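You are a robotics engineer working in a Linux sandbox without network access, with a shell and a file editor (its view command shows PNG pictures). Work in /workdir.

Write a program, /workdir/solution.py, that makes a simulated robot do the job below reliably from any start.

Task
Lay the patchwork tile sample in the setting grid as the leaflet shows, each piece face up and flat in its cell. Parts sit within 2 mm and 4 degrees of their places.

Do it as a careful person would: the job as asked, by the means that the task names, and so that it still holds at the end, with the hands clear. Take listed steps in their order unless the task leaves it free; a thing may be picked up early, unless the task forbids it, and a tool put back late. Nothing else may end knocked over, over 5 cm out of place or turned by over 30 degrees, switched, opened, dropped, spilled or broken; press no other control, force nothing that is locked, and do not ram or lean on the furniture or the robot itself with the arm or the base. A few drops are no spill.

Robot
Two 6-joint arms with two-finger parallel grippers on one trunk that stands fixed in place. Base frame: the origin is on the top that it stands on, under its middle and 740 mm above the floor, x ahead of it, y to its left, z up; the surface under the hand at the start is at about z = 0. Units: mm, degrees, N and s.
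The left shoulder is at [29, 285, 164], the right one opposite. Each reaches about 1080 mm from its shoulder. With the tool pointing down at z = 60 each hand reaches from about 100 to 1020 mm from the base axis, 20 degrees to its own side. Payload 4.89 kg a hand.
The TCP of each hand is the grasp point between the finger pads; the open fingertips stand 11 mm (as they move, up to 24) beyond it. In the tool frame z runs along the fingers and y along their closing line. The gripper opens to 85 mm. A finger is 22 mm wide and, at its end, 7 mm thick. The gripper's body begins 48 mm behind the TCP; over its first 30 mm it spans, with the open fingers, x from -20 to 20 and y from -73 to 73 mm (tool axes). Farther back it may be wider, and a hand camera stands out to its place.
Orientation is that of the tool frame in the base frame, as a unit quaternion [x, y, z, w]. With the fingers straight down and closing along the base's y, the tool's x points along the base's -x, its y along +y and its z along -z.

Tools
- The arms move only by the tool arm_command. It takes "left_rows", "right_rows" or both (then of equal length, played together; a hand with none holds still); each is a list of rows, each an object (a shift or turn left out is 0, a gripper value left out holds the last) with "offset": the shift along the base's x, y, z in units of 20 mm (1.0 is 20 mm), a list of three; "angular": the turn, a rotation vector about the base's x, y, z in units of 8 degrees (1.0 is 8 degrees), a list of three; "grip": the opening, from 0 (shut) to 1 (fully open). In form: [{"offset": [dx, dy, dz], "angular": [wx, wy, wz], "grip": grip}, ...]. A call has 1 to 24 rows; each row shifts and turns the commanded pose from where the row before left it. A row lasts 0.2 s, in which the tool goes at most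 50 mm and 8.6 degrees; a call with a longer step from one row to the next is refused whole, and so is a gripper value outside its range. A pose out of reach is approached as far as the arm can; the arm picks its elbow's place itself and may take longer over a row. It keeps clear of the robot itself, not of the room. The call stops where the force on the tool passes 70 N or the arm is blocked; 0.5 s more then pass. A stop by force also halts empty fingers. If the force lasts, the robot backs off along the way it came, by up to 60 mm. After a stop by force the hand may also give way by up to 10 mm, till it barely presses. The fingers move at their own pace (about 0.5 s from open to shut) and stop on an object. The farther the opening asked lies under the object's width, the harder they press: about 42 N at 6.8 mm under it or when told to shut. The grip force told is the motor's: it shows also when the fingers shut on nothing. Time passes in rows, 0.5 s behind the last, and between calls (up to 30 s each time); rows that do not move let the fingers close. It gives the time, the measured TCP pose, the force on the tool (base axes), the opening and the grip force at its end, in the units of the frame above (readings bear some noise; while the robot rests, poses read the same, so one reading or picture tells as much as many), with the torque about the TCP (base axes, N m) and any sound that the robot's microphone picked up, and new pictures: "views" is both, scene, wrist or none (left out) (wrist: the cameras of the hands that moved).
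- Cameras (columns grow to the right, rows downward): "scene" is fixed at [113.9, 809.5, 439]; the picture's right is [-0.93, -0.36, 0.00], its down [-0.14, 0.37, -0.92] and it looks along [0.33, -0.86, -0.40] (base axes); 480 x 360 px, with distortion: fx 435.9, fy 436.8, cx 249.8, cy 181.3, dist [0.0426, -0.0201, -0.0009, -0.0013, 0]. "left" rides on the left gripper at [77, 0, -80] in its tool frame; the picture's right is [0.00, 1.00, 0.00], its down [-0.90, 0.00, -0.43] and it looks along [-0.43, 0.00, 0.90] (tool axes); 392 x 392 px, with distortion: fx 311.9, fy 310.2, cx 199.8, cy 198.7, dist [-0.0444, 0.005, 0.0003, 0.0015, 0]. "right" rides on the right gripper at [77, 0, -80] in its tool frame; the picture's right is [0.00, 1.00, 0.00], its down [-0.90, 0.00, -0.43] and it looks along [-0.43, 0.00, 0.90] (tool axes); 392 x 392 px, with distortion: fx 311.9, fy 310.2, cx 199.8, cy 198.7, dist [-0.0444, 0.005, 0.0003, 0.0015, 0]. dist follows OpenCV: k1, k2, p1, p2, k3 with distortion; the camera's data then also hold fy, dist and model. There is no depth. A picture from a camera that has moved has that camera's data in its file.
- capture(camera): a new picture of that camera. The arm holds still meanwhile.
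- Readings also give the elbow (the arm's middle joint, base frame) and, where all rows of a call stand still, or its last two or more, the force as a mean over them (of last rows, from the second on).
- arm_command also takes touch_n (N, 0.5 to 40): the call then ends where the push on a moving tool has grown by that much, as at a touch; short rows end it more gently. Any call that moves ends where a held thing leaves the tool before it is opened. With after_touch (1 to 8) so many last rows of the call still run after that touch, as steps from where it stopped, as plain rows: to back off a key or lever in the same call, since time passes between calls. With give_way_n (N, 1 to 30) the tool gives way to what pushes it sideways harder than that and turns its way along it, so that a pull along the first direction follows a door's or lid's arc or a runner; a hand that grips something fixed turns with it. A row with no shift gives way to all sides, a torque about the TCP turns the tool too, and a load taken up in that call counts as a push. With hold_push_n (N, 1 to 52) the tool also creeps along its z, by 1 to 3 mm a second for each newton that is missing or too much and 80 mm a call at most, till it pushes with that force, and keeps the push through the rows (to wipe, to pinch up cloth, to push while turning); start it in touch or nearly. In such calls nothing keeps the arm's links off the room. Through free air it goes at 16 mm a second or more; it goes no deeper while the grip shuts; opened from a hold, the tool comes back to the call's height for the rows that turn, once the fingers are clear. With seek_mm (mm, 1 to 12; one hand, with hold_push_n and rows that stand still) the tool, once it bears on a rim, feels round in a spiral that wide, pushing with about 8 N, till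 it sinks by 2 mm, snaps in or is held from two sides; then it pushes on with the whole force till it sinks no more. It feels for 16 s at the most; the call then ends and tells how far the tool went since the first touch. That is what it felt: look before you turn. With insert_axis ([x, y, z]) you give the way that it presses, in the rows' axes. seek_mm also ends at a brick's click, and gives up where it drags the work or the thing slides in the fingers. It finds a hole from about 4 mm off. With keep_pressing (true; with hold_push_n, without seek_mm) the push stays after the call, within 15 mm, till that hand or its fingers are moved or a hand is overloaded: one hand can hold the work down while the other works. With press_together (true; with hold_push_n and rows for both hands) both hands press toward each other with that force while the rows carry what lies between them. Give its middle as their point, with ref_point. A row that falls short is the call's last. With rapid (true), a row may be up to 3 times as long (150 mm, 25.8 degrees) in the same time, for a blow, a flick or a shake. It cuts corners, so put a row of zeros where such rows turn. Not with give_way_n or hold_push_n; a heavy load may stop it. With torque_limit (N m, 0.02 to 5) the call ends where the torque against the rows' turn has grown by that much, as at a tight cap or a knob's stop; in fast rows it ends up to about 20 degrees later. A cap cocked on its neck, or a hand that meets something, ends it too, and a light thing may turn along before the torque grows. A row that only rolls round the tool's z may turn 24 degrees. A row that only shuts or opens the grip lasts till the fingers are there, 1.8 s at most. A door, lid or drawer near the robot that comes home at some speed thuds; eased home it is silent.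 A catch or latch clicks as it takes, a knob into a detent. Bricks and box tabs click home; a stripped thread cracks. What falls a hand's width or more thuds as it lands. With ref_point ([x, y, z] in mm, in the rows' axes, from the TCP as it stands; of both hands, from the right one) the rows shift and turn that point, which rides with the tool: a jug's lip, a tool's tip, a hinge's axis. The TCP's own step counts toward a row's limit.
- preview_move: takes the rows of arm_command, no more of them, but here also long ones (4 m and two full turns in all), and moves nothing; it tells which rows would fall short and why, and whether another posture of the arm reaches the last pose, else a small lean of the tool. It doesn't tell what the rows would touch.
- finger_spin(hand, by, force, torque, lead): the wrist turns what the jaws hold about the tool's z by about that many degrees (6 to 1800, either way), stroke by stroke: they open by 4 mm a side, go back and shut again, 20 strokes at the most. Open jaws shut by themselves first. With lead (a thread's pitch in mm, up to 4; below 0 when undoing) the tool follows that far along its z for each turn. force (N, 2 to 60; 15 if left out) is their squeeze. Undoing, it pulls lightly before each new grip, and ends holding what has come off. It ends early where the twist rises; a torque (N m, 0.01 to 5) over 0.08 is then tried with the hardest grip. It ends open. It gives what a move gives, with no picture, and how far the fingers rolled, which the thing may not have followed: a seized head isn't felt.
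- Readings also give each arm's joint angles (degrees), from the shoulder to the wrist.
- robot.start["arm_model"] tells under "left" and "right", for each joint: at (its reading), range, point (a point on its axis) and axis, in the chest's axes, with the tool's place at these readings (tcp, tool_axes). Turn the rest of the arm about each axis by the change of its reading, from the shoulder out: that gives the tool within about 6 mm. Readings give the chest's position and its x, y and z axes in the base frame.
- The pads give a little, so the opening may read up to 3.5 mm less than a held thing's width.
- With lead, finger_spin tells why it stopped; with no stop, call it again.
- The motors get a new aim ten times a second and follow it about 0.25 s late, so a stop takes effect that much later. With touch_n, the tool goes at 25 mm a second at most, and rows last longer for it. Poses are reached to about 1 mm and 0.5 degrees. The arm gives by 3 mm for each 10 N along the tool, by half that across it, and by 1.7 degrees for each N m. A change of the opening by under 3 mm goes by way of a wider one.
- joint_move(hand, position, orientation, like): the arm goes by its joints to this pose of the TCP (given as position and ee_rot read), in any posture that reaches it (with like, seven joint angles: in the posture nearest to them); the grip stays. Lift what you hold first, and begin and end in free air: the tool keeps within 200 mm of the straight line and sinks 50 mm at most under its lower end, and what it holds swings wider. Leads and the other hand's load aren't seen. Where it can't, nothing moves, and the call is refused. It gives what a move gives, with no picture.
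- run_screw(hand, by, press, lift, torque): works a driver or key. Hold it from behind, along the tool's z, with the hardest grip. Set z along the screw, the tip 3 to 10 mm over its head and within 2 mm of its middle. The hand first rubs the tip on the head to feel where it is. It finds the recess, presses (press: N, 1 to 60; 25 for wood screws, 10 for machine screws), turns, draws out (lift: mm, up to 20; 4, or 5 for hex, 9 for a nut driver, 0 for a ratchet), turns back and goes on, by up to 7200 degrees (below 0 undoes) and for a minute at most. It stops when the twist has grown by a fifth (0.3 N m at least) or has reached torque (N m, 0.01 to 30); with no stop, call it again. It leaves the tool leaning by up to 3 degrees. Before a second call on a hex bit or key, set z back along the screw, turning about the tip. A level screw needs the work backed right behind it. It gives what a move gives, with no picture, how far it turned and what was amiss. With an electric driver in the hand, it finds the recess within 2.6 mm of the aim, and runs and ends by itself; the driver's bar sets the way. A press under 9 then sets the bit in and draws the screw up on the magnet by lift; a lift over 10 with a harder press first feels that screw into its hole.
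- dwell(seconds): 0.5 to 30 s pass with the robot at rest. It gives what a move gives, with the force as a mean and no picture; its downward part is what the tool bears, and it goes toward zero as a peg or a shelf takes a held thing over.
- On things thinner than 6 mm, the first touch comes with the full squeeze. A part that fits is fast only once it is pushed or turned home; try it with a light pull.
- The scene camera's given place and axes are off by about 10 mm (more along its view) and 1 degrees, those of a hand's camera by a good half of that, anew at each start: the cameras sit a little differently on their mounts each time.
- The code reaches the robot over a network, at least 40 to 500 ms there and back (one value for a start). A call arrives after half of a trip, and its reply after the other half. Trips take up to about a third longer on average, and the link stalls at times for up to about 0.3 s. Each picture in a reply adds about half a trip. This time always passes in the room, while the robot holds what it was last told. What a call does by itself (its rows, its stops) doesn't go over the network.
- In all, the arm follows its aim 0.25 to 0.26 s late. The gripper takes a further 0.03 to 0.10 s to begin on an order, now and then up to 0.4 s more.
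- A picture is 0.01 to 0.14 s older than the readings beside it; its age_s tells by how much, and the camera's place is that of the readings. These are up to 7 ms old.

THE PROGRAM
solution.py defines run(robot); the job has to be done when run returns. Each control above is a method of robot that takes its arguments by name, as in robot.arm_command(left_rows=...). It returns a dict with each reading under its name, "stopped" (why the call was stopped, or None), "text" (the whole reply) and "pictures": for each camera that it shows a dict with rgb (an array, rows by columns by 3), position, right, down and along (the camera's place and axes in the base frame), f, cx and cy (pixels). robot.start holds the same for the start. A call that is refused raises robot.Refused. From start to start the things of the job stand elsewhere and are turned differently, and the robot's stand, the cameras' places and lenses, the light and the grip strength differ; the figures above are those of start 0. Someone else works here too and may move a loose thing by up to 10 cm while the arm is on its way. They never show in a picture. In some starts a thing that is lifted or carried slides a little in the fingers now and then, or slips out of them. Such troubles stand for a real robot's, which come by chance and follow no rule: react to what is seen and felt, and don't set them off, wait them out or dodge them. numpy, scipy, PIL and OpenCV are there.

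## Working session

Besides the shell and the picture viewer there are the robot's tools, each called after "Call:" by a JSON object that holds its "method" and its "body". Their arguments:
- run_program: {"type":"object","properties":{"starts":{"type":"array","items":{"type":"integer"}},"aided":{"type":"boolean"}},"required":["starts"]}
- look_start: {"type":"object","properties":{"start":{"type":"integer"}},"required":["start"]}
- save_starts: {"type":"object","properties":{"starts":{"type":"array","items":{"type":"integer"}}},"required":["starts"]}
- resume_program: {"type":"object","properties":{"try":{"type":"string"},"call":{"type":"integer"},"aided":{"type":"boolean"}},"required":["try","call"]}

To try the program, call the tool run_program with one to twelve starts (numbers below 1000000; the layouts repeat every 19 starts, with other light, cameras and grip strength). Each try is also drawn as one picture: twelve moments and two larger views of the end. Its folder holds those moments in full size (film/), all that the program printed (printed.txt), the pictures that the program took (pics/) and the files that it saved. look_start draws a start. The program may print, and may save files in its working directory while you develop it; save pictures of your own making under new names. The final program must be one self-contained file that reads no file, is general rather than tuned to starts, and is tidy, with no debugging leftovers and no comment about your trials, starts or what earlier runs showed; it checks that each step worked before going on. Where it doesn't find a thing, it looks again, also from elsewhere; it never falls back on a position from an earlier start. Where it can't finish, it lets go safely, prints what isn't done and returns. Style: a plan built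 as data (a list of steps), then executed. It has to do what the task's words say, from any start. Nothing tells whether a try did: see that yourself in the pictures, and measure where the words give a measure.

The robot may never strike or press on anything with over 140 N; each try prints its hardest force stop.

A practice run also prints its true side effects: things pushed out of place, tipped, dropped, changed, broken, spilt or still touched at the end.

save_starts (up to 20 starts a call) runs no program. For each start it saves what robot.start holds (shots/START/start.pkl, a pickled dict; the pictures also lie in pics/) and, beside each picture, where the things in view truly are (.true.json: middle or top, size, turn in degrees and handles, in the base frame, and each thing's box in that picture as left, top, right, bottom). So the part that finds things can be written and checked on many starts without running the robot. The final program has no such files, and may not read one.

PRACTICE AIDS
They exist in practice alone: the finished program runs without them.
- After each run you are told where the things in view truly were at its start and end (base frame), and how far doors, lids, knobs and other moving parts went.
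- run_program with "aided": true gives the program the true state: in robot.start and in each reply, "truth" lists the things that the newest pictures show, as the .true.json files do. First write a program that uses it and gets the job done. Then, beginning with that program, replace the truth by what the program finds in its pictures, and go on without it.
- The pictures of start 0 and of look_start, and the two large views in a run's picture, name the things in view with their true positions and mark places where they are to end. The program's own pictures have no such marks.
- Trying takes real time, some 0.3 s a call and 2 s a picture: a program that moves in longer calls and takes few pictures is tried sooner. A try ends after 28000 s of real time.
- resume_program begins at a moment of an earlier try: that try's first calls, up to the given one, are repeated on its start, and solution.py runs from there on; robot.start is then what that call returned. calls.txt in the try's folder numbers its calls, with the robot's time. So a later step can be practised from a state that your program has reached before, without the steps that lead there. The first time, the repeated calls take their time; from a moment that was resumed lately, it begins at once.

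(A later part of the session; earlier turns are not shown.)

```bash
cd /workdir && cat src/d_job.py
```

```text
# ------------------------------------------------------------------ the job

class Hold:
    """How a piece sits in the fingers: the place of its middle and its axes in the tool frame."""

    def __init__(self, kind, pose, tool_place, axes, width):
        self.kind, self.width = kind, width
        self.offset = (middle_of(SIZES[kind], pose) - tool_place) @ axes
        self.axes = axes.T @ axes_of(pose[3:])

    def square_up(self):
        """Allows for the pads having centred the piece and turned its sides flat against them."""
        side = self.axes[:, np.abs(self.axes[1]).argmax()]
        self.axes = Rotation.from_rotvec(np.cross(side, [0, np.sign(side[1]), 0])).as_matrix() @ self.axes
        self.offset[1] = 0

    def piece_pose(self, tool_place, axes):
        """The piece's pose; of the alike poses of a square piece, the one with the least pitch."""
        alike = [angles_of(axes @ self.axes @ turn_z(turn)) for turn in range(0, 180, period_of(self.kind))]
        top = tool_place + axes @ (self.offset + THICKNESS / 2 * self.axes[:, 2])
        return np.r_[top, min(alike, key=lambda angles: abs(angles[1]))]

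    def tool_pose(self, middle, *angles):
        """The tool pose with these angles that brings the piece's middle to this place."""
        return np.r_[middle - tool_axes(*angles) @ self.offset, angles]

    def tilt(self, lean, roll):
        """How far the piece's face is from facing up at this lean and roll of the tool."""
        return np.degrees(np.arccos(np.clip((tool_axes(0, lean, roll) @ self.axes)[2, 2], -1, 1)))

    def hang(self, lean, roll):
        """How far below the TCP the piece reaches at this lean and roll of the tool."""
        up = tool_axes(0, lean, roll)[2]
        return np.abs(up @ self.axes) @ SIZES[self.kind] / 2 - up @ self.offset

    def upright(self):
        """The lean of the tool at which the piece is level, and the piece's yaw against the tool's."""
        normal = TOOL_DOWN @ self.axes[:, 2]
        lean = -np.degrees(np.arctan2(normal[0], normal[2]))
        return lean, angles_of(tool_axes(0, lean) @ self.axes)[0]


class Job:
    def __init__(self, robot):
        self.robot, self.bench = robot, Bench()
        self.arms = [Arm(robot, 'left'), Arm(robot, 'right')]
        self.arm, self.hold, self.lost = self.arms[0], None, None

    # ---- moving about

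    def routes(self, goal):
        """Ways from the tool's pose to the goal: straight, round the arm's base, or by a point in the open."""
        arm, grid = self.arm, self.bench.grid
        height = TRAVEL_HEIGHT
        if self.hold:
            hang = max(self.hold.hang(*angles) for angles in np.linspace(arm.aim[4:], goal[4:], 4))
            height = max(CARRY_HEIGHT, LAID_TOP + 9 + hang)
        ends = [backed_to(pose, height) for pose in (arm.aim, goal)]
        gates = [np.r_[grid[0] + 70, pose[1] + 40 * np.sign(pose[1] - grid[1]), pose[2:]]
                 if pose[0] > grid[0] + 130 else pose for pose in ends]
        hub = np.r_[280, 190 * arm.side, max(ends[0][2], ends[1][2])]
        for middle in ([], arm.arc(*gates), [np.r_[hub, end[3:]] for end in ends]):
            route = [ends[0], gates[0], *middle, gates[1], ends[1], goal]
            yield [pose for pose, last in zip(route, [arm.aim] + route) if np.abs(pose - last).max() > 0.5] or [goal]

    def way_to(self, goal, *onward, opening=None):
        """The first route to the goal that is clear and in reach, as are the poses after it; else None."""
        least = min(2, self.bench.clearance(self.arm.aim) - 2)
        for route in self.routes(goal):
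            path = along(np.vstack([self.arm.aim, *route, *onward]), 20, 10)
            if self.bench.clearance(path) > least and self.arm.reaches(route, onward, opening):
                return route
        return None

    def move(self, *poses, **options):
        """Moves the working arm and checks that it arrived with what it holds."""
        start = self.arm.pose
        arrived = self.arm.go(*poses, **options)
        self.check_hold(start)
        if not arrived:
            raise Setback(f'the {self.arm.name} arm stopped short ({self.arm.stopped})')

    def travel(self, goal, opening=None):
        """Moves to the goal if there is a way; tells whether there was."""
        route = self.way_to(goal, opening=opening)
        if route:
            self.move(*route, opening=opening)
        return bool(route)

    def check_hold(self, start):
        """Checks that the held piece has stayed in the fingers since the tool left start."""
        arm = self.arm
        if self.hold and arm.stopped:
            arm.play(np.tile(arm.aim, (2, 1)))
        if self.hold and arm.opening < self.hold.width - 3:
            back = (start - arm.pose)[:2]
            place = arm.pose[:2] + back * min(1, 70 / (np.linalg.norm(back) + 1))
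            self.lost = Piece(self.hold.kind, np.r_[place, LOOSE_TOP, arm.pose[3], 0, 0], urgent=True)
            self.hold = None
            raise Setback(f'the {self.lost.kind} piece slipped from the fingers')

    def lift_off(self):
        """Takes a low hand up from the work: back along the fingers, else straight up or away from the trunk."""
        arm = self.arm
        if arm.pose[2] > CARRY_HEIGHT - 5:
            return
        above = raised(arm.aim, TRAVEL_HEIGHT - arm.aim[2])
        for route in ([backed_to(arm.aim, TRAVEL_HEIGHT)], [above], [above + [50, 0, 0, 0, 0, 0]],
                      [raised(arm.aim, 15) + [40, 0, 0, 0, 0, 0], above + [80, 0, 0, 0, 0, 0]]):
            if arm.reaches(route, (), None):
                break
        self.move(*route)

    def park(self):
        if not self.travel(self.arm.rest):
            raise Setback(f'the {self.arm.name} arm finds no way to its resting place')

    def use(self, arm):
        if arm is not self.arm:
            self.park()
            self.arm = arm

    def arms_for(self, pose, last=()):
        """Makes each arm the working one in turn, the handier one for this place first."""
        def remoteness(arm):
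            return arm in last, np.linalg.norm(pose[:2] - arm.base) - 150 * (arm is self.arm)

        for arm in sorted(self.arms, key=remoteness):
            self.use(arm)
            yield arm

    # ---- looking

    def locate_grid(self):
        """Draws the hands back from the wall and looks for the grid with the left one."""
        left, right = self.arms
        self.arm = left
        for arm in self.arms:
            arm.go(np.r_[min(arm.pose[0], 400), arm.pose[1], 275, 0, 0, 0], opening=FULL_OPENING)
        right.go(right.rest)
        for x, y in ((320, 0), (320, -170), (320, 170), (230, -90), (230, 90), (400, -90), (400, 90)):
            self.move(camera_at(np.r_[x, y, 380], 0, CAMERA_SLANT))
            score, *place = find_grid(left.look())
            if score > 0.4:
                self.bench.grid = np.array(place)
                return
        raise Setback('the setting grid is not in sight')

    def calibrate(self):
        """Measures the grid and how the working arm's camera sits, from views of the grid's floor."""
        arm, grid = self.arm, self.bench.grid
        arm.bias, pictures, gaps = np.zeros(3), [], []
        for yaw, lean, ahead, z in ((0, CAMERA_SLANT, -20, 290), (70, 20, -40, 260), (90, 0, 20, 150), (45, 0, 45, 150),
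                                    (0, 0, -90, 180), (-45, 0, 45, 150), (-135, 0, 45, 150), (-110, 15, -55, 260)):
            yaw *= arm.side
            if self.travel(camera_at(np.r_[grid[:2], z] + ahead * turn_z(yaw)[:, 0], yaw, lean)):
                view = arm.look()
                pictures.append(view.picture)
                gaps.append(arm.pose[:3] - view.tool_place)
        if len(pictures) < 5:
            raise Setback(f'the {arm.name} camera cannot be brought over the grid')
        arm.bias = np.mean(gaps, 0)
        views = [View({**picture, 'position': picture['position'] + arm.bias}, arm.mount) for picture in pictures]
        mount, grid, _ = adjust([view for view in views if view.place[2] > 220], arm.mount, grid, (18, 8, 3))
        for view in views:
            view.set_mount(mount)
        mount, grid, miss = adjust(views, mount, grid, (8, 3, 2))
        if miss > 0.5:
            raise Setback(f'the views of the {arm.name} camera do not agree on the grid')
        arm.mount, arm.overhead, self.bench.grid = mount, (views[0], grid), grid

    def check_grid(self):
        """Measures the grid anew from where the working arm first saw it, since it is not fixed to the table."""
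        first, start = self.arm.overhead
        if self.travel(np.r_[first.tool_place, angles_of(first.tool_axes @ TOOL_DOWN)], FULL_OPENING):
            grid, likeness = follow_grid(first, start, self.arm.look())
            if likeness > 0.45:
                self.bench.grid, self.bench.jostled = grid, False

    def lookouts(self):
        """Tool poses for viewing the working arm's half of the bench: five usual ones, then those for its nooks."""
        (x, y, _), side = self.bench.grid, self.arm.side
        cameras = [((x - 140, y + 80 * side, 380), 0, CAMERA_SLANT), ((290, 300 * side, 380), 0, 40),
                   ((x - 10, y + 330 * side, 380), 0, CAMERA_SLANT), ((x + 60, y + 220 * side, 370), 0, CAMERA_SLANT),
                   ((x + 100, y + 350 * side, 360), 0, 10)]
        cameras += [(np.r_[self.arm.base + 235 * turn_z(yaw)[:2, 0], 195], yaw, 55)
                    for yaw in side * np.array([-65, -20, 25])]
        cameras += [((220, 60 * side, 260), 0, 40), ((x - 20, y + 480 * side, 370), 0, CAMERA_SLANT),
                    ((x + 160, y + 350 * side, 260), 0, 0), ((x + 40, y + 60 * side, 300), 0, 10)]
        return [camera_at(np.array(place), yaw, lean) for place, yaw, lean in cameras]

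    def survey(self):
        """Finds the grid, the leaflet, the pieces and the cloths."""
        self.locate_grid()
        views = []
        for arm in self.arms:
            self.use(arm)
            self.calibrate()
            arm.first_views = {k: arm.look() for k, pose in enumerate(self.lookouts()[:5]) if self.travel(pose)}
            own = list(arm.first_views.values())
            arm.wood = np.median(np.vstack([view.tints(1.5)[view.valid > 0][::16] for view in own]), 0)
            for view in own:
                view.wood = arm.wood
            views += own
        self.bench.leaflet, score = find_leaflet(views, self.bench.grid)
        if score < 0.03:
            raise Setback('the leaflet, which the hands must keep clear of, is not in sight')
        for view in views:
            self.bench.observe(view)
        self.bench.chart_cloths()

    def study(self, piece):
        """Views a piece from three sides to learn how it lies; tells whether it is there at all."""
        bench, near, boxes = self.bench, piece.box[1], self.bench.boxes(piece)
        for arm in self.arms_for(near):
            views = []
            for turn, lean in ((-100, 0), (0, 0), (100, 0), (50, 15), (-50, 15), (-35, 45), (35, 45), (0, 55)):
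                pose = backed(np.r_[near[:3], arm.heading(near) + turn, lean, 0], 105 if piece.kind == 'strip' else 75)
                if len(views) < 3 and self.travel(pose, FULL_OPENING):
                    views.append(arm.look())
            if len(views) > 1:
                ceiling = LAID_TOP + 2 if bench.gap_to_grid(near) < 20 else TRAY_FLOOR + THICKNESS
                pose = posture(views, piece.kind, piece.pose, ceiling, lambda points: bench.unclaimed(points, boxes))
                if pose is not None:
                    piece.pose, piece.doubtful = bench.face_side(piece, pose), False
                return pose is not None
        return False

    def sightings(self, lost):
        """Looks further and further round the lost piece's place, and yields guesses at it, the faint ones last."""
        bench, faint, levels = self.bench, [lost], [LOOSE_TOP]
        if bench.gap_to_grid(lost.pose) < 150:
            levels += [LAID_TOP + 3, LAID_TOP + THICKNESS]
        for turn in (-45, 45) if lost.certainty else ():
            yaw = self.arm.heading(lost.pose) + turn
            if self.travel(camera_at(np.r_[lost.pose[:2], 260], yaw, CAMERA_SLANT), FULL_OPENING):
                guesses = bench.strangers(self.arm.look(), lost.kind, levels, 0.75)
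                yield from [guess for guess in guesses if guess.certainty > 1]
                faint += guesses[:3]
        for arm in self.arms_for(lost.pose):
            for k, pose in enumerate(self.lookouts()):
                self.use(arm)
                if self.travel(pose, FULL_OPENING):
                    view = arm.look()
                    bench.observe(view, [kind for kind in SIZES if kind != lost.kind])
                    guesses = bench.strangers(view, lost.kind, (LOOSE_TOP,), 0.75)
                    yield from [guess for guess in guesses if guess.certainty > 1]
                    yield from bench.changes(arm.first_views[k], view, lost.kind)[:3] if k in arm.first_views else ()
                    faint += guesses[:3]
        yield from sorted(faint, key=lambda guess: -guess.certainty)[:10]

    def search(self, lost):
        """Looks and feels for a piece that is not among those known; lost is where it was last, if at all certain.

        After many vain tries at that place, every other place comes first.
        """
        tried = [lost.pose] if lost.tries > PATIENCE else []
        for guess in self.sightings(lost):
            if all(np.hypot(*(guess.pose - other)[:2]) > 8 for other in tried):
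                tried.append(guess.pose)
                if self.study(guess) or guess.certainty > 1:
                    excess = self.touch(guess)
                    self.lift_off()
                    if excess is None or excess > -3:
                        guess.urgent, guess.doubtful = True, not guess.flat
                        return self.bench.loose.append(guess)
                    tried.append(guess.pose)
        if lost.tries > PATIENCE:
            self.bench.loose.append(Piece(lost.kind, lost.pose, urgent=True, doubtful=True))

    def lose(self, piece, reason):
        self.bench.loose.remove(piece)
        self.lost = Piece(piece.kind, piece.pose, urgent=piece.urgent, tries=piece.tries)
        raise Setback(f'the {piece.kind} piece {reason}')

    def find(self, step):
        """The loose piece to take for a step. A strip or corner that lies in a later cell is left there."""
        def spare():
            later = [other for other in PLAN if other != step and other not in bench.laid and other.kind not in FACES]
            return [piece for piece in bench.loose
                    if piece.kind == step.kind and not any(bench.nearly_in(piece, other) for other in later)]

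        def merit(piece):
            return (bench.nearly_in(piece, step), piece.urgent, min(piece.certainty, 1.3) - 0.2 * len(piece.failed),
                    -bench.gap_to_grid(piece.pose))

        bench = self.bench
        for side in (1, -1, 1) if step.kind in FACES else (-1, 1, -1):
< truncated lines 291-314 >
...e[3], 0, 0]
            pose = fit_box(views, piece.kind, pose, [1, 1, 0, 1, 0, 0], rounds=5)[0]
        piece.pose, piece.certainty = pose, sure

    def inspect(self):
        """Views the finished grid; gives the steps whose pieces are in doubt, which count as loose again."""
        bench = self.bench
        self.check_grid()
        views = [self.arm.look() for x, y in ((-60, -60), (-60, 60), (30, 60), (30, -60))
                 if self.travel(camera_at(np.r_[bench.grid[:2] + (x, y), 230], 0, 15), FULL_OPENING)]
        doubts = [step for step in PLAN if not any(
            certainty(view, step.kind, fit_box([view], step.kind, bench.cell(step), [1, 1, 1, 1, 0, 0], 4)[0]) > 0.8
            for view in views if view.sees(bench.cell(step)[:3]))]
        bench.laid = [step for step in PLAN if step not in doubts]
        bench.loose += [Piece(step.kind, bench.cell(step)) for step in doubts]
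        return doubts

    # ---- handling

    def feel_top(self, place, lean, margin):
        """Feels with shut fingers for the height of a top that is within margin of the place."""
        arm, reach = self.arm, lowest_tip(0, lean)
        tip = tool_axes(arm.aim[3], lean) @ [-min(8, lean), 0, finger_reach(0)]
        arm.grip(0)
        self.move(np.r_[place[:2] - tip[:2], place[2] + reach + margin, arm.aim[3], lean, 0])
        arm.touch_down(2 * margin)
        return arm.pose[2] - reach

    def touch(self, piece, shift=0):
        """Sets the shut fingers on a piece; gives by how much it is higher than thought, or None if out of reach."""
        top = piece.box[1]
        for arm in self.arms_for(top):
            for pose in self.bench.touches(piece):
                route = arm.twist(pose) < 140 and self.way_to(raised(pose, 45), pose, pose + shift, opening=0)
                if route:
                    self.move(*route, opening=0)
                    return self.feel_top(top, pose[4], 22) - top[2]
        return None

    def rub(self, shift, stir=0):
        """Presses the shut fingers on what they touch, draws it along by shift, circles there and lifts off."""
        arm, self.bench.jostled = self.arm, True
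        circles = [arm.aim + shift + np.r_[radius * turn_z(angle)[:2, 0], 0, 0, 0, 0]
                   for radius, angle in zip(np.linspace(0, stir, 12), range(0, 720, 60)) if stir]
        stride = max(1.5, np.linalg.norm(shift[:2]) / (20 - len(circles)))
        draw = along(np.array([arm.aim, arm.aim + shift]), stride, 7)
        arm.play(np.vstack([arm.aim, arm.aim, draw, *circles]), hold_push_n=4.5)
        arm.aim = arm.pose.copy()
        self.move(raised(arm.aim, 25))

    def drag(self, piece, shift):
        """Slides a piece by its top."""
        piece.slides += 1
        excess, piece.doubtful = self.touch(piece, shift), True
        if excess is None or excess > 3 + np.abs(piece.box[1][4:]).max() / 4:
            raise Setback(f'no hand gets onto the {piece.kind} piece to slide it')
        if excess < -3:
            self.lose(piece, 'is not where it was')
        piece.pose, piece.urgent, piece.failed = piece.pose + shift, True, []
        self.rub(shift)

    def choose_grip(self, piece, barred):
        """The best grip on the piece that an arm reaches, with the way there."""
        for arm in self.arms_for(piece.pose, barred):
            for grip in self.bench.best_grips(piece, arm)[:90]:
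                route = self.way_to(grip.far, grip.pose, opening=grip.opening)
                if route:
                    return grip, route
        piece.doubtful = True
        raise Setback(f'no hand reaches the {piece.kind} piece')

    def approach(self, piece, grip, route):
        """Brings the open fingers near the piece, measuring it twice on the way if it lies flat; gives the grip."""
        if not piece.flat:
            self.move(*route, grip.near, opening=grip.opening)
            return grip
        views, top, lean = [], None, grip.pose[4]
        for _ in range(2):
            if views and grip.square and piece.kind == 'corner':
                top = self.feel_top(piece.pose, lean, 11)
                self.move(raised(self.arm.aim, 10))
            self.move(*route, opening=grip.opening)
            views.append(self.arm.look())
            self.confirm(piece, views, top)
            grip = self.bench.grip(piece, grip.turn, lean, grip.shift, self.bench.boxes(piece))
            route = [grip.near]
        return grip

    def take(self, piece, barred):
        """Grips and lifts the piece, if possible with an arm that is not barred; tells whether it can be laid so."""
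        grip = self.approach(piece, *self.choose_grip(piece, barred))
        arm, flush = self.arm, piece.flat and abs(wrap(grip.turn, 90)) < 1
        piece.failed.append(tuple(grip.pose[3:5]))
        piece.doubtful, piece.slides = True, min(piece.slides, 2)
        if not arm.go(grip.pose, opening=grip.opening, touch_n=4):
            arm.go(raised(arm.aim, 1))
        elif grip.square:
            arm.settle(grip.pose, 0.8, 4)
        if arm.pose[2] - lowest_tip(grip.width, grip.pose[4]) > piece.box[1][2] - 3:
            raise Setback(f'the fingers do not get down beside the {piece.kind} piece')
        arm.grip(grip.width - SQUEEZE)
        snug = abs(arm.opening - grip.width) < 3
        if not snug and (flush or arm.opening < grip.width):
            arm.grip(grip.opening)
            raise Setback(f'the fingers did not close on the {piece.kind} piece alone')
        self.bench.loose.remove(piece)
        self.hold = Hold(piece.kind, piece.pose, arm.pose[:3], tool_axes(*arm.pose[3:]), grip.width)
        if snug and not grip.square:
            self.hold.square_up()
        self.move(raised(arm.aim, 4), raised(grip.near, 2))
        return grip.square and arm not in barred

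    def let_go(self):
        self.hold = None
        self.arm.grip(self.arm.opening + 5)

    def resting_poses(self, lean, roll):
        """Tool poses with this lean and roll that hold the piece just over a free spot, the best first."""
        arm, hold = self.arm, self.hold
        attitude = tool_axes(0, lean, roll) @ hold.axes
        height = TRAY_FLOOR + 6 + max(hold.hang(lean, roll), lowest_tip(hold.width, lean, roll))
        for spot in self.bench.free_spots(hold.kind, arm, 14 if hold.tilt(lean, roll) < 10 else 30):
            yaws = arm.aim[3] + np.arange(-120, 121, 30)
            if hold.kind == 'strip':
                yaws = wrap(spot[3] - angles_of(attitude)[0], 180) + np.array([-180, 0, 180])
            poses = [hold.tool_pose(spot[:3], yaw, lean, roll) for yaw in yaws]
            poses = [raised(pose, height - pose[2]) for pose in poses if arm.twist(pose) < 150]
            yield from sorted(poses, key=lambda pose: abs(pose[3] - arm.aim[3]))[:4]

    def set_down(self):
        """Puts the held piece on a free spot, turned face up as far as may be, so that it can be gripped squarely."""
        arm, hold = self.arm, self.hold
        best = min(((lean, roll) for lean in range(-40, 61, 5) for roll in (0, -45, 45)),
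                   key=lambda angles: hold.tilt(*angles) + 0.1 * abs(angles[0]) + 0.4 * abs(angles[1]))
        for pose in (pose for angles in (best, arm.aim[4:]) for pose in self.resting_poses(*angles)):
            route = self.way_to(pose, raised(pose, -12), backed(raised(pose, -12), 55))
            if route:
                self.move(*route)
                return self.put_down(24)
        raise Setback(f'there is no free spot for the {hold.kind} piece')

    def put_down(self, depth):
        """Lowers the held piece till it touches, lets go and draws the fingers back."""
        arm, hold, self.bench.jostled = self.arm, self.hold, True
        arm.touch_down(depth)
        self.check_hold(arm.pose)
        level = hold.tilt(*arm.pose[4:]) < 10 and arm.opening < hold.width + 3
        pose = hold.piece_pose(arm.pose[:3], tool_axes(*arm.pose[3:]))
        if level:
            pose = np.r_[middle_of(SIZES[hold.kind], pose)[:2], LOOSE_TOP, pose[3], 0, 0]
        self.bench.loose.append(Piece(hold.kind, pose, urgent=True, doubtful=not level))
        self.let_go()
        if not level:
            self.move(backed(arm.aim, 6))
            arm.grip(arm.opening + 10)
        self.lift_off()

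    def release_pose(self, step, yaw):
        """The tool pose at which the held piece is level over its cell, the fingertips just above its neighbours."""
        lean, skew = self.hold.upright()
        cell = self.bench.cell(step)
        yaw += wrap(cell[3] - skew - yaw, period_of(step.kind))
        pose = self.hold.tool_pose(np.r_[cell[:2], GRID_TOP + 0.7 + THICKNESS / 2], yaw, lean, 0)
        return raised(pose, max(0, LAID_TOP + 1 + lowest_tip(self.arm.opening, lean) - pose[2]))

    def put_in(self, step, barred):
        """Carries the held piece over its cell, checks how it sits in the fingers, lowers it and lets go."""
        arm, kind = self.arm, step.kind
        poses = [self.release_pose(step, yaw) for yaw in np.arange(-180, 181, period_of(kind)) + step.turn]
        for pose in sorted(poses, key=arm.twist):
            hover = raised(pose, 10) + (kind == 'strip') * np.r_[16 * turn_z(pose[3])[:, 0], 0, 0, 0]
            route = self.way_to(hover, pose) if arm.twist(pose) < 160 else None
            if route:
                break
        else:
            barred[:] = [arm]
            raise Setback(f'the {arm.name} hand does not reach the cell')
        self.move(*route)
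        view = arm.look(margin=4)
        held = self.hold.piece_pose(view.tool_place, view.tool_axes)
        held = np.r_[held[:3], pose[3] + wrap(held[3] - pose[3], period_of(kind)), 0, 0]
        held = fit_box([view], kind, held, [2.5, 1, 3, 1, 1, 0.3])[0]
        if certainty(view, kind, held, held=True) < 0.5:
            raise Setback(f'the {kind} piece does not sit squarely in the fingers')
        self.hold = Hold(kind, held, view.tool_place, view.tool_axes, self.hold.width)
        pose = self.release_pose(step, pose[3])
        if abs(pose[4] - arm.aim[4]) > 8:
            raise Setback(f'the {kind} piece has turned in the fingers')
        if arm.go(raised(pose, 6), pose, touch_n=4):
            arm.settle(pose, 0.55)
        self.check_hold(arm.pose)
        if np.linalg.norm((arm.pose - pose)[:3]) > 2.5:
            raise Setback('something is in the way in the cell')
        self.let_go()
        self.bench.loose.append(Piece(kind, self.bench.cell(step), urgent=True))
        self.move(raised(arm.aim, 30))

    def go_over(self, cell, height, period, opening):
        """Brings a hand to this height over a cell and square to it, the working one if it can; gives its pose."""
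        for arm in sorted(self.arms, key=lambda arm: arm is not self.arm):
            self.use(arm)
            for yaw in sorted(cell[3] + np.arange(-360, 360, period), key=lambda yaw: abs(yaw - arm.aim[3])):
                pose = np.r_[cell[:2], height, yaw, 0, 0]
                if arm.twist(pose) < 160 and self.travel(pose, opening):
                    return pose
        raise Setback('no hand reaches the cell')

    def seat(self, piece, step):
        """Checks by eye and touch that the piece lies flat in its cell, and eases it in if it rests on a rib."""
        cell, kind = self.bench.cell(step), step.kind
        above = self.go_over(cell, 110 if kind == 'strip' else 90, period_of(kind), SIZES[kind][1] + 25)
        if kind == 'strip':
            self.travel(camera_at(np.r_[cell[:2], 215], above[3], 22))
        view = self.arm.look()
        piece.pose = measure([view], kind, cell, 1.5)
        miss = self.bench.miss(piece, step)
        if certainty(view, kind, piece.pose) < 0.6 or np.linalg.norm(miss[:2]) > 7:
            self.lose(piece, 'is not in its cell')
        excess = self.feel_top(cell, 0, 9) - LAID_TOP
        if excess < -2:
            self.lose(piece, 'is not in its cell')
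        if excess < 0.7:
            self.bench.loose.remove(piece)
            self.bench.laid.append(step)
            return self.move(raised(self.arm.aim, 25))
        piece.slides += 1
        piece.doubtful = piece.slides > 3
        self.rub(miss, stir=piece.slides)

    # ---- the steps

    def free_hand(self):
        if self.hold:
            self.set_down()
        else:
            self.lift_off()

    def advance(self, step, barred):
        """Does the next thing that a step calls for. The barred arms cannot work in its cell."""
        bench = self.bench
        if bench.jostled:
            self.check_grid()
        if self.lost:
            needed = sum(other.kind == self.lost.kind for other in PLAN if other not in bench.laid)
            if self.lost.urgent or sum(piece.kind == self.lost.kind for piece in bench.loose) < needed:
                self.search(self.lost)
            self.lost = None
        piece = self.find(step)
        near = bench.nearly_in(piece, step) and (piece.slides < 5 or piece.pose[2] < LAID_TOP + 1)
        shift = bench.miss(piece, step) if near else bench.way_out(piece)
        if near and np.abs(shift).max() < 5:
            self.seat(piece, step)
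        elif shift is not None:
            self.drag(piece, shift)
        elif self.take(piece, barred):
            self.put_in(step, barred)

    def persist(self, name, action, done, rounds):
        """Repeats an action, freeing the hand before it, until its work is done."""
        for _ in range(rounds):
            try:
                self.free_hand()
                action()
            except (Setback, self.robot.Refused) as setback:
                print(f'{name}: {setback}')
                self.bench.jostled = True
            if done():
                return
        raise LookupError(f'{name}: too many setbacks')

    def lay(self, step):
        barred = [arm for arm in self.arms if np.isinf(arm.twist(self.bench.cell(step)))]
        self.persist(step.place, lambda: self.advance(step, barred), lambda: step in self.bench.laid, 36)

    def finish(self):
        """Lets go of what is still held and takes the hand away from the work."""
        for action in (self.free_hand, lambda: self.hold and self.put_down(120), self.free_hand, self.park):
            try:
                if self.bench.grid is not None:
                    action()
            except (Setback, self.robot.Refused) as setback:
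                print(f'Clearing the hands: {setback}')


def run(robot):
    job = Job(robot)
    try:
        job.persist('Survey', job.survey, lambda: job.bench.cloth_gaps is not None, 3)
        for step in PLAN:
            job.lay(step)
        for step in job.inspect():
            job.lay(step)
    except (Setback, LookupError, robot.Refused) as reason:
        print(f'Stopped: {reason}.')
    job.finish()
    left = [f'{step.kind}, {step.place}' for step in PLAN if step not in job.bench.laid]
    print('Not done: ' + '; '.join(left) if left else 'All pieces are laid.')
```

```bash
cd /workdir && cat src/b_arm.py && sed -n 288,318p src/d_job.py
```

```text
# ------------------------------------------------------------------ arms

def raised(pose, height):
    return pose + np.r_[0, 0, height, 0, 0, 0]


def backed(pose, distance):
    """The tool pose drawn back along the fingers."""
    return pose - np.r_[distance * tool_axes(*pose[3:])[:, 2], 0, 0, 0]


def backed_to(pose, height):
    return backed(pose, max(0, height - pose[2]) / max(0.5, -tool_axes(*pose[3:])[2, 2]))


def camera_at(place, yaw, lean):
    """The tool pose that puts its camera at this place."""
    return np.r_[place - tool_axes(yaw, lean) @ CAMERA_IN_TOOL, yaw, lean, 0]


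def along(poses, stride, swing):
    """Poses on the straight legs through the given ones, at most stride and swing apart."""
    legs = np.diff(poses, axis=0)
    lengths = np.maximum(np.linalg.norm(legs[:, :3], axis=1) / stride, np.abs(legs[:, 3:]).sum(1) / swing)
    counts = np.maximum(1, np.ceil(lengths)).astype(int)
    return np.vstack([start + np.outer(np.arange(1, count + 1) / count, leg)
                      for start, leg, count in zip(poses, legs, counts)])


class Arm:
    """One arm. A tool pose is [x, y, z, yaw, lean, roll]; aim is the pose last commanded."""

    def __init__(self, robot, name):
        self.robot, self.name = robot, name
        self.side = 1 if name == 'left' else -1
        self.base = np.array(robot.start['arm_model'][name]['point'][0][:2])
        self.mount, self.bias, self.wood = np.zeros(6), np.zeros(3), None
        self.rest = np.r_[400, 555 * self.side, 265, 0, 0, 0]
        self.first_views, self.overhead = {}, None
        self.aim = np.zeros(6)
        self.read(robot.start)
        self.aim = self.pose.copy()

    def read(self, reply):
        axes = Rotation.from_quat(reply[self.name + '_ee_rot']).as_matrix()
        self.pose = np.r_[reply[self.name + '_position'], angles_of(axes @ TOOL_DOWN)]
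        self.pose[3] = self.aim[3] + wrap(self.pose[3] - self.aim[3])
        self.opening = reply[self.name + '_grip_width']
        self.stopped = reply.get('stopped')

    def rows(self, poses, opening=None):
        poses = np.vstack([self.aim, poses])
        turns = Rotation.from_euler('ZYX', poses[:, 3:], degrees=True)
        grip = {} if opening is None else {'grip': float(np.clip(opening / FULL_OPENING, 0, 1))}
        return [{'offset': (shift / 20).tolist(), 'angular': (turn / 8).tolist(), **grip} for shift, turn
                in zip(np.diff(poses[:, :3], axis=0), (turns[1:] * turns[:-1].inv()).as_rotvec(degrees=True))]

    def play(self, poses, opening=None, **options):
        """Runs through the poses, one a row; tells whether the tool got to the last of them."""
        for first in range(0, len(poses), 24):
            part = poses[first:first + 24]
            reply = self.robot.arm_command(**{self.name + '_rows': self.rows(part, opening)}, **options)
            self.aim[3] = (self.aim[3] + part[-1, 3]) / 2
            self.read(reply)
            miss = self.pose - part[-1]
            if self.stopped or np.linalg.norm(miss[:3]) > 8 or np.abs(miss[3:]).max() > 2:
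                self.aim = self.pose.copy()
                return False
            self.aim = part[-1] + 0.25 * miss
        return True

    def go(self, *poses, opening=None, **options):
        """Moves along straight legs through the poses, easing into the last one."""
        path = np.vstack([self.aim, along(np.vstack([self.aim, *poses]), 40, 8)])
        tail = path[-2] + np.outer([0.45, 0.73, 0.89, 0.97, 1], path[-1] - path[-2])
        return self.play(np.vstack([path[1:-1], tail]), opening, **options)

    def settle(self, pose, within, tries=8):
        """Nudges the tool until it reads within a little of the pose."""
        for _ in range(tries):
            miss = pose - self.pose
            if np.linalg.norm(miss[:3]) < within or not self.play(self.aim + np.outer([0.3, 0.5, 0.6], miss)):
                break

    def touch_down(self, depth):
        """Lowers the tool by up to depth; tells whether it met something on the way."""
        return not self.play(along(np.array([self.aim, raised(self.aim, -depth)]), 1.5, 8), touch_n=2.5)

    def grip(self, opening):
        self.play(self.aim[None].copy(), opening)

    def reaches(self, route, onward, opening):
        """Asks the robot whether it can follow the route and, in finer steps, the poses onward from its end."""
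        fine = along(np.vstack([route[-1], *onward]), 12, 30) if onward else np.empty((0, 6))
        for stride in (40, 80, 160, 320):
            poses = np.vstack([along(np.vstack([self.aim, *route]), stride, stride / 2), fine])
            if len(poses) <= 24:
                reply = self.robot.preview_move(**{self.name + '_rows': self.rows(poses, opening)})
                return 'every row is in reach' in reply['text']
        return False

    def arc(self, start, end):
        """Poses that lead from start to end round the arm's base."""
        angles = np.array([self.heading(start), self.heading(end)])
        radii = np.linalg.norm([start[:2] - self.base, end[:2] - self.base], axis=1)
        shares = np.linspace(0, 1, 3 + int(abs(angles[1] - angles[0]) / 40))[1:-1]
        return [np.r_[self.base + max(330, radii @ [1 - share, share]) * turn_z(angles @ [1 - share, share])[:2, 0],
                      (start + share * (end - start))[2:]] for share in shares]

    def heading(self, place):
        return np.degrees(np.arctan2(*(place[:2] - self.base)[::-1]))

    def twist(self, pose):
        """How far the last joint is turned at a tool pose; infinite where the wrist is too near the arm's base."""
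        wrist = backed(pose, WRIST_LENGTH)
        radius = np.linalg.norm(wrist[:2] - self.base)
        if radius < 240:
            return np.inf
        return abs(pose[3] - self.heading(wrist) - self.side * np.degrees(np.arcsin(WRIST_OFFSET / radius)))

    def look(self, margin=0):
        """A view from the hand's camera that counts this much of each finger as part of the scene."""
        picture = self.robot.capture(camera=self.name)['pictures'][self.name]
        picture = {**picture, 'position': picture['position'] + self.bias}
        return View(picture, self.mount, self.opening + 2 * margin, self.wood)


        bench = self.bench
        for side in (1, -1, 1) if step.kind in FACES else (-1, 1, -1):
            if not spare():
                self.search(Piece(step.kind, bench.cell(step) + [0, 300 * side, 0, 0, 0, 0], certainty=0))
        if not spare():
            raise LookupError(f'no {step.kind} piece is in sight')
        piece = max(spare(), key=merit)
        piece.tries += 1
        if piece.tries > PATIENCE:
            piece.urgent = True
            self.lose(piece, 'may be elsewhere')
        if piece.doubtful and not self.study(piece):
            piece.pose[4:], piece.doubtful = 0, False
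        return piece

    def confirm(self, piece, views, top=None):
        """Measures the piece anew in close views, with the height of its top if that was felt."""
        pose = measure(views, piece.kind, piece.pose)
        sure = certainty(views[-1], piece.kind, pose)
        if sure < 0.8 or top is not None and top < THICKNESS - 3:
            self.lose(piece, 'is not where it was')
        rests = np.array([0, TRAY_FLOOR]) + THICKNESS
        if top is None and not pose[4:].any() and np.abs(rests - pose[2]).min() < 2.5:
            top = rests[np.abs(rests - pose[2]).argmin()]
        if top is not None:
            pose = np.r_[views[-1].at_level(pose[:3], top), pose[3], 0, 0]
            pose = fit_box(views, piece.kind, pose, [1, 1, 0, 1, 0, 0], rounds=5)[0]
        piece.pose, piece.certainty = pose, sure

    def inspect(self):
```

```bash
cd /workdir && cat src/c_bench.py
```

```text
# ------------------------------------------------------------------ what lies on the bench

@dataclass(eq=False)
class Piece:
    """An urgent piece is taken before others of its kind; a doubtful one is studied before it is touched.

    failed holds the yaw and lean of its latest grips, slides counts its latest slides and tries all goes at it.
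    """
    kind: str
    pose: np.ndarray
    certainty: float = 1.0
    urgent: bool = False
    doubtful: bool = False
    failed: list = field(default_factory=list)
    slides: int = 0
    tries: int = 0

    @property
    def box(self):
        return resting_box(self.kind, self.pose)

    @property
    def tilt(self):
        return np.degrees(np.arccos(min(1, axes_of(self.pose[3:])[2, 2])))

    @property
    def flat(self):
        return self.tilt < 5


@dataclass
class Grip:
    """A tool pose at a piece. A square grip holds a flat piece by the middle of two sides and is fit for laying it."""
    pose: np.ndarray
    turn: float
    shift: float
    width: float
    opening: float
    square: bool
    room: float
    cost: float

    @property
    def near(self):
        return backed(self.pose, 37)

    @property
    def far(self):
        return backed(self.pose, 105)


def lowest_tip(opening, lean, roll=0):
    """How far below the TCP the lowest corner of a fingertip is."""
    return np.abs(tool_axes(0, lean, roll)[2]) @ [10, opening / 2 + 7, finger_reach(opening)]


def disc(cells):
    return cv2.getStructuringElement(cv2.MORPH_ELLIPSE, (cells, cells))


class Bench:
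    """The grid, the leaflet, the pieces, the cloths and the free room between them."""
    CELL = 3.0

    def __init__(self):
        self.grid = self.leaflet = self.cloth_gaps = None
        self.loose, self.laid, self.jostled = [], [], False
        self.floor = lattice(np.arange(0, 750, self.CELL), np.arange(-720, 720, self.CELL)) + TRAY_FLOOR * UP
        self.shown, self.wooden, self.bare = np.zeros((3, *self.floor.shape[:2]), bool)

    def boxes(self, apart_from=None):
        loose = [piece.box for piece in self.loose if piece is not apart_from]
        return loose + [(SIZES[step.kind], self.cell(step)) for step in self.laid]

    def cell(self, step):
        middle = self.grid[:2] + turn_z(self.grid[2])[:2, :2] @ step.cell
        return np.r_[middle, LAID_TOP, self.grid[2] + step.turn, 0, 0]

    def miss(self, piece, step):
        """The level shift and the turn that would bring the piece into the step's cell."""
        miss = self.cell(step) - piece.pose
        return np.r_[miss[:2], 0, wrap(miss[3], period_of(piece.kind)), 0, 0]

    def nearly_in(self, piece, step):
        """Whether the piece lies so close to the step's cell that it is best slid in."""
        miss = self.miss(piece, step)
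        local = np.abs(np.r_[miss[:3] @ turn_z(piece.pose[3])[:, :2], miss[3], piece.tilt])
        limits = {'strip': (45, 7, 5, 25), 'corner': (9, 9, 45, 25)}.get(piece.kind, (8, 8, 10, 15))
        return piece.kind == step.kind and (local <= limits).all()

    def lookup(self, chart, points):
        """The values that a chart of the floor has at the points."""
        return sample(np.float32(chart), np.clip((points - self.floor[0, 0])[..., [1, 0]] / self.CELL,
                                                 0, np.array(chart.shape[::-1]) - 1))

    def gap_to_grid(self, points):
        return gap_to_box(points, (2 * GRID_OUTER,) * 2, np.r_[self.grid[:2], 0, self.grid[2]])

    def gap_to_leaflet(self, points):
        """Distance of points from the wedge that the leaflet and its stand fill."""
        u, v, z = np.moveaxis((points - np.r_[self.leaflet[:2], 0]) @ turn_z(self.leaflet[2]), -1, 0)
        front = z * np.sin(LEAFLET_SLANT) - u * np.cos(LEAFLET_SLANT)
        profile = np.maximum(front, np.maximum(z - LEAFLET_HEIGHT, u - LEAFLET_DEPTH))
        return np.hypot(np.maximum(profile, 0), np.maximum(np.abs(v) - LEAFLET_WIDTH / 2, 0))

    def clearance(self, poses):
        """The least room between the hand and the leaflet or the rail over these tool poses."""
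        balls = placed(HAND[:, :3] @ TOOL_DOWN, np.atleast_2d(poses))
        gaps = np.hypot(balls[..., 0] - self.grid[0] - RAIL[0], balls[..., 2] - RAIL[1]) - RAIL[2]
        if self.leaflet is not None:
            gaps = np.minimum(gaps, self.gap_to_leaflet(balls))
        return (gaps - HAND[:, 3]).min()

    def room(self, points, level, boxes):
        """The least level distance of the points from the cloths, and from the grid and boxes that reach the level."""
        gaps = [gap_to_box(points, size, top) for size, top in boxes if top[2] > level]
        gaps += [self.gap_to_grid(points)] if GRID_TOP > level else []
        return np.min([self.lookup(self.cloth_gaps, points) - 4, *gaps])

    def unclaimed(self, points, boxes):
        """Which points are clear of the grid's floor and of the boxes."""
        free = (self.gap_to_grid(points) > 0) | (points[..., 2] > GRID_FLOOR + 4)
        for size, top in boxes:
            free &= (gap_to_box(points, size, top) > 4) | (points[..., 2] > top[2] + 2)
        return free

    # ---- keeping it up to date

    def in_sight(self, view, points):
        """Which points the leaflet does not hide."""
        rays = view.place + np.multiply.outer(np.linspace(0, 1, 16), points - view.place)
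        return self.gap_to_leaflet(rays).min(0) > 0

    def observe(self, view, kinds=tuple(SIZES)):
        """Notes the bare wood that the view shows, and the pieces of these kinds beside the grid."""
        def possible(pose):
            return self.gap_to_grid(pose) > 0 and self.in_sight(view, pose[:3])

        shown, wooden, bare = bare_wood(view, self.floor)
        shown[shown] = self.in_sight(view, self.floor[shown])
        self.shown |= shown
        self.wooden |= shown & wooden
        self.bare[shown] = bare[shown]
        for kind, pose, sure in find_pieces(view, LOOSE_TOP, kinds, possible):
            rivals = [old for old in self.loose if overlap(kind, pose, old.kind, old.pose)]
            if not any(old.urgent or old.certainty > sure + (old.kind == kind) * 0.15 for old in rivals):
                self.loose = [old for old in self.loose if old not in rivals]
                self.loose.append(Piece(kind, pose, sure, doubtful=bool(pose[4:].any())))
        view.images.clear()

    def chart_cloths(self):
        """Takes each large patch that is neither wood nor a known thing for a cloth, to be kept out of the fingers."""
        foreign = self.shown & ~self.wooden & (self.gap_to_grid(self.floor) > 25)
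        foreign &= (self.gap_to_leaflet(self.floor) > 25) & self.unclaimed(self.floor, self.boxes())
        cloth = np.uint8(foreign) & cv2.dilate(cv2.erode(np.uint8(foreign), disc(13)), disc(31))
        outside, inside = (cv2.distanceTransform(mask, cv2.DIST_L2, 5) for mask in (1 - cloth, cloth))
        self.cloth_gaps = np.minimum((outside - inside) * self.CELL, 200)

    def strangers(self, view, kind, levels, least=1.0):
        """The pieces of a kind that the view shows with their tops near these levels, and that are not yet known."""
        def possible(pose):
            return self.in_sight(view, pose[:3]) and self.unclaimed(middle_of(SIZES[kind], pose), boxes)

        boxes = self.boxes()
        found = [seen for level in levels for seen in find_pieces(view, level, (kind,), possible, least)]
        return [Piece(*seen) for seen in sorted(found, key=lambda seen: -seen[2])]

    def face_side(self, piece, pose):
        """The new pose of a piece, with its face on the likelier side if it is a plain one that stands on its edge.

        That is the side to which the face leant before, or else the one away from what the piece toppled off.
        """
        middle, normal = middle_of(SIZES[piece.kind], pose), axes_of(pose[3:])[:, 2]
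        if piece.kind in FACES or normal[2] > 0.25:
            return pose
        rooms = [self.room(middle + side * 15 * normal, middle[2], self.boxes(piece)) for side in (1, -1)]
        right = normal @ axes_of(piece.pose[3:])[:, 2] > 0 if piece.tilt > 20 else rooms[0] >= rooms[1]
        return pose if right else pose + np.r_[-THICKNESS * normal, 0, 0, -180 * np.sign(pose[5])]

    def changes(self, before, after, kind):
        """Guesses at a piece where a patch of about its size has changed between two views for no known reason."""
        shown, _, bare = bare_wood(after, self.floor)
        fresh = changed(before, after, self.floor) & shown & ~bare
        for size, top in self.boxes():
            for level in (top[2], top[2] - size[2]):
                fresh &= gap_to_box(after.at_level(self.floor, level), size, top) > 6
        fresh = cv2.morphologyEx(cv2.morphologyEx(np.uint8(fresh), cv2.MORPH_CLOSE, disc(3)), cv2.MORPH_OPEN, disc(4))
        count, labels = cv2.connectedComponents(fresh)
        guesses = []
        for patch in (self.floor[labels == label] for label in range(1, count)):
            share = len(patch) * self.CELL ** 2 / (SIZES[kind][0] * SIZES[kind][1])
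            if 0.2 < share < 4.5:
                x, y = np.linalg.eigh(np.cov(patch[:, :2].T))[1][:, 1]
                place = after.at_level(patch.mean(0), LAID_TOP)
                place = place if self.gap_to_grid(place) < 0 else after.at_level(place, THICKNESS)
                guesses.append(Piece(kind, np.r_[place, np.degrees(np.arctan2(y, x)), 0, 0], min(share, 1 / share)))
        return sorted(guesses, key=lambda guess: -guess.certainty)

    # ---- room for the fingers and the pieces

    def grip(self, piece, turn, lean, shift, boxes):
        """The grip on a piece at this turn against it and this lean, shifted along the sides that it holds."""
        (size, top), skew = piece.box, abs(wrap(turn, 90))
        across, axes, yaw = int(abs(wrap(turn, 180)) <= 45), axes_of(top[3:]), top[3] + turn
        width, spot = size[across], top[:3] + shift * axes[:, 1 - across]
        pad = tool_axes(yaw, lean) @ [-min(8, lean / 4), 0, finger_reach(width) - 3]
        depth = GRIP_DEPTH - 3 * bool(piece.failed)
        pose = np.r_[spot[:2] - pad[:2], max(spot[2] - depth, 2) + lowest_tip(width, lean), yaw, lean, 0]
        slant = np.abs(turn_z(yaw)[:, 1] @ axes)
        span = slant @ np.minimum(size, 50)
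        for slack in (13, 7):
            opening = min(span + slack, FULL_OPENING)
            tips = lattice(np.linspace(-12, 12 + 14 * np.tan(np.radians(lean)), 5),
                           np.outer([-1, 1], [opening / 2, opening / 2 + 9]).ravel()) @ turn_z(yaw).T + spot
            rooms = np.array([self.room(tips, spot[2] - bite, boxes) for bite in (4.5, 9)])
            if rooms[1] > 3:
                break
        square = piece.flat and skew < 0.01 and lean <= 10 and shift == 0
        cost = 10 * (not square) + lean / 8 + skew / 6 + 8 * abs(shift) / size[1 - across] + 12 * slant[2]
        cost += 2 * np.clip(3 - rooms, 0, 15).sum() + np.clip(20 - self.lookup(self.cloth_gaps, tips).min(), 0, 20) / 4
        if piece.tilt > 135:
            cost += 20 * (lean < 50) + 20 * (skew > 1)
        return Grip(pose, turn, shift, width, opening, square, rooms[0], cost)

    def grips(self, piece, turns, leans, boxes):
        """The grips on a piece at these turns and leans that suit its shape."""
        size, top = piece.box
        boxes = [box for box in boxes if gap_to_box(top, *box) < size[0] / 2 + 50]
        for turn in turns:
            length, width = size[:2] if abs(wrap(turn, 180)) <= 45 else size[1::-1]
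            skew = abs(wrap(turn, 90))
            if width < 60 and skew <= (30 if piece.flat and length < 60 else 15):
                shifts = (0, -35, 35, -60, 60) if length > 60 else (0,) if skew else (0, -length / 4, length / 4)
                yield from (self.grip(piece, turn, lean, shift, boxes) for shift in shifts for lean in leans)

    def best_grips(self, piece, arm):
        """The grips on a piece that may be in reach of the arm, the best first."""
        found, first = [], wrap(piece.pose[3], 180) - piece.pose[3]
        for grip in self.grips(piece, round(first) + np.arange(-270, 271, 15), range(0, 61, 10), self.boxes(piece)):
            twist, room = arm.twist(grip.pose), self.clearance([grip.pose, grip.near, grip.far])
            if twist < 160 and room > 4:
                grip.cost += twist / 60 + max(0, 25 - room) / 4
                grip.cost += sum(12 * (abs(wrap(grip.pose[3] - yaw, 180)) < 20) + 4 * (grip.pose[4] == lean)
                                 for yaw, lean in piece.failed)
                found.append(grip)
        return sorted(found, key=lambda grip: grip.cost)

    def touches(self, piece):
        """Tool poses that set the shut fingers on a piece's top, those that keep clear of its neighbours first."""
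        def room(yaw):
            return min(3, self.room(lattice([-11, 11], [-7, 7]) @ turn_z(yaw).T + top[:3], top[2] - 4, boxes))

        top, boxes = piece.box[1], self.boxes(piece)
        yaws = sorted(wrap(top[3], 180) + np.array([0, 180, -180, 90, -90]), key=lambda yaw: -room(yaw))
        return [np.r_[top[:3] + lowest_tip(0, lean) * UP, yaw, lean, 0] for lean in (0, 20, 35) for yaw in yaws]

    def way_out(self, piece):
        """The level shift that best makes room for the fingers beside a hemmed-in piece; None if none is called for."""
        def finger_room(shift):
            moved = Piece(piece.kind, piece.pose + np.r_[shift, 0, 0, 0])
            return max(grip.room for grip in self.grips(moved, (0, 90), (0,), boxes))

        (size, top), boxes = piece.box, self.boxes(piece)
        if piece.slides > 3 or finger_room(np.zeros(3)) > 0 and len(piece.failed) < 3:
            return None
        ground = lattice(*[np.linspace(-0.5, 0.5, 7) * side for side in size[:2]]) @ turn_z(top[3]).T + top[:3]
        level, options = top[2] - size[2] + 3, []
        alongside = piece.kind == 'strip' and self.gap_to_grid(ground).min() < 20
        for turn in range(0, 360, 180 if alongside else 90):
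            for length in (20, 40, 70, 100, 130) if alongside else (20, 35):
                shift = length * turn_z(top[3] + turn)[:, 0]
                swept = ground + np.linspace(0, 1, 8)[:, None, None, None] * shift
                clear = self.room(swept, level, boxes) > min(0, self.room(ground, level, boxes)) - 6
                inward = swept[-1, ..., 0].min() > min(90, ground[..., 0].min())
                if clear and inward and self.gap_to_leaflet(swept[-1]).min() > 20 and finger_room(shift) > 3:
                    options.append((length / 40 - 3 * self.lookup(self.bare, swept[-1]).mean(), np.r_[shift, 0, 0, 0]))
        return min(options, key=lambda option: option[0])[1] if options else None

    def free_spots(self, kind, arm, margin):
        """Level poses for a piece on bare wood within easy reach of the arm, the best first."""
        free = self.bare & (self.gap_to_grid(self.floor) > 5) & (self.gap_to_leaflet(self.floor) > 60)
        free &= np.all([self.cloth_gaps > 40] + [gap_to_box(self.floor, *box) > 8 for box in self.boxes()], 0)
        room = cv2.distanceTransform(np.uint8(free), cv2.DIST_L2, 5) * self.CELL
        spots = self.floor[::3, ::3].reshape(-1, 3)
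        radius = np.linalg.norm(spots[:, :2] - arm.base, axis=1)
        spots = spots[(radius > 270) & (radius < 650) & (spots[:, 0] > 140) & (spots[:, 0] < self.grid[0] + 260)]
        detours = sum(np.linalg.norm(spots[:, :2] - end[:2], axis=1) for end in (arm.pose, self.grid))
        length, width, _ = SIZES[kind]
        found = []
        for yaw in range(0, 180, 15) if kind == 'strip' else (0,):
            spine = np.outer(np.linspace(-0.5, 0.5, 9) * (length - width), turn_z(yaw)[:, 0])
            spare = self.lookup(room, spots[:, None] + spine).min(1) - 0.71 * width
            costs = (detours / 60 + np.maximum(0, margin - spare)
                     + 3 * np.maximum(0, 3 - spare) + 4 * (spots[:, 0] > self.grid[0] + 130))
            found += [(costs[k], np.r_[spots[k, :2], THICKNESS, yaw, 0, 0]) for k in np.argsort(costs)[:150]]
        best = []
        for _, pose in sorted(found, key=lambda item: item[0]):
            if all(np.linalg.norm((pose - other)[:4]) > 25 for other in best):
                best.append(pose)
        return best[:12]
```

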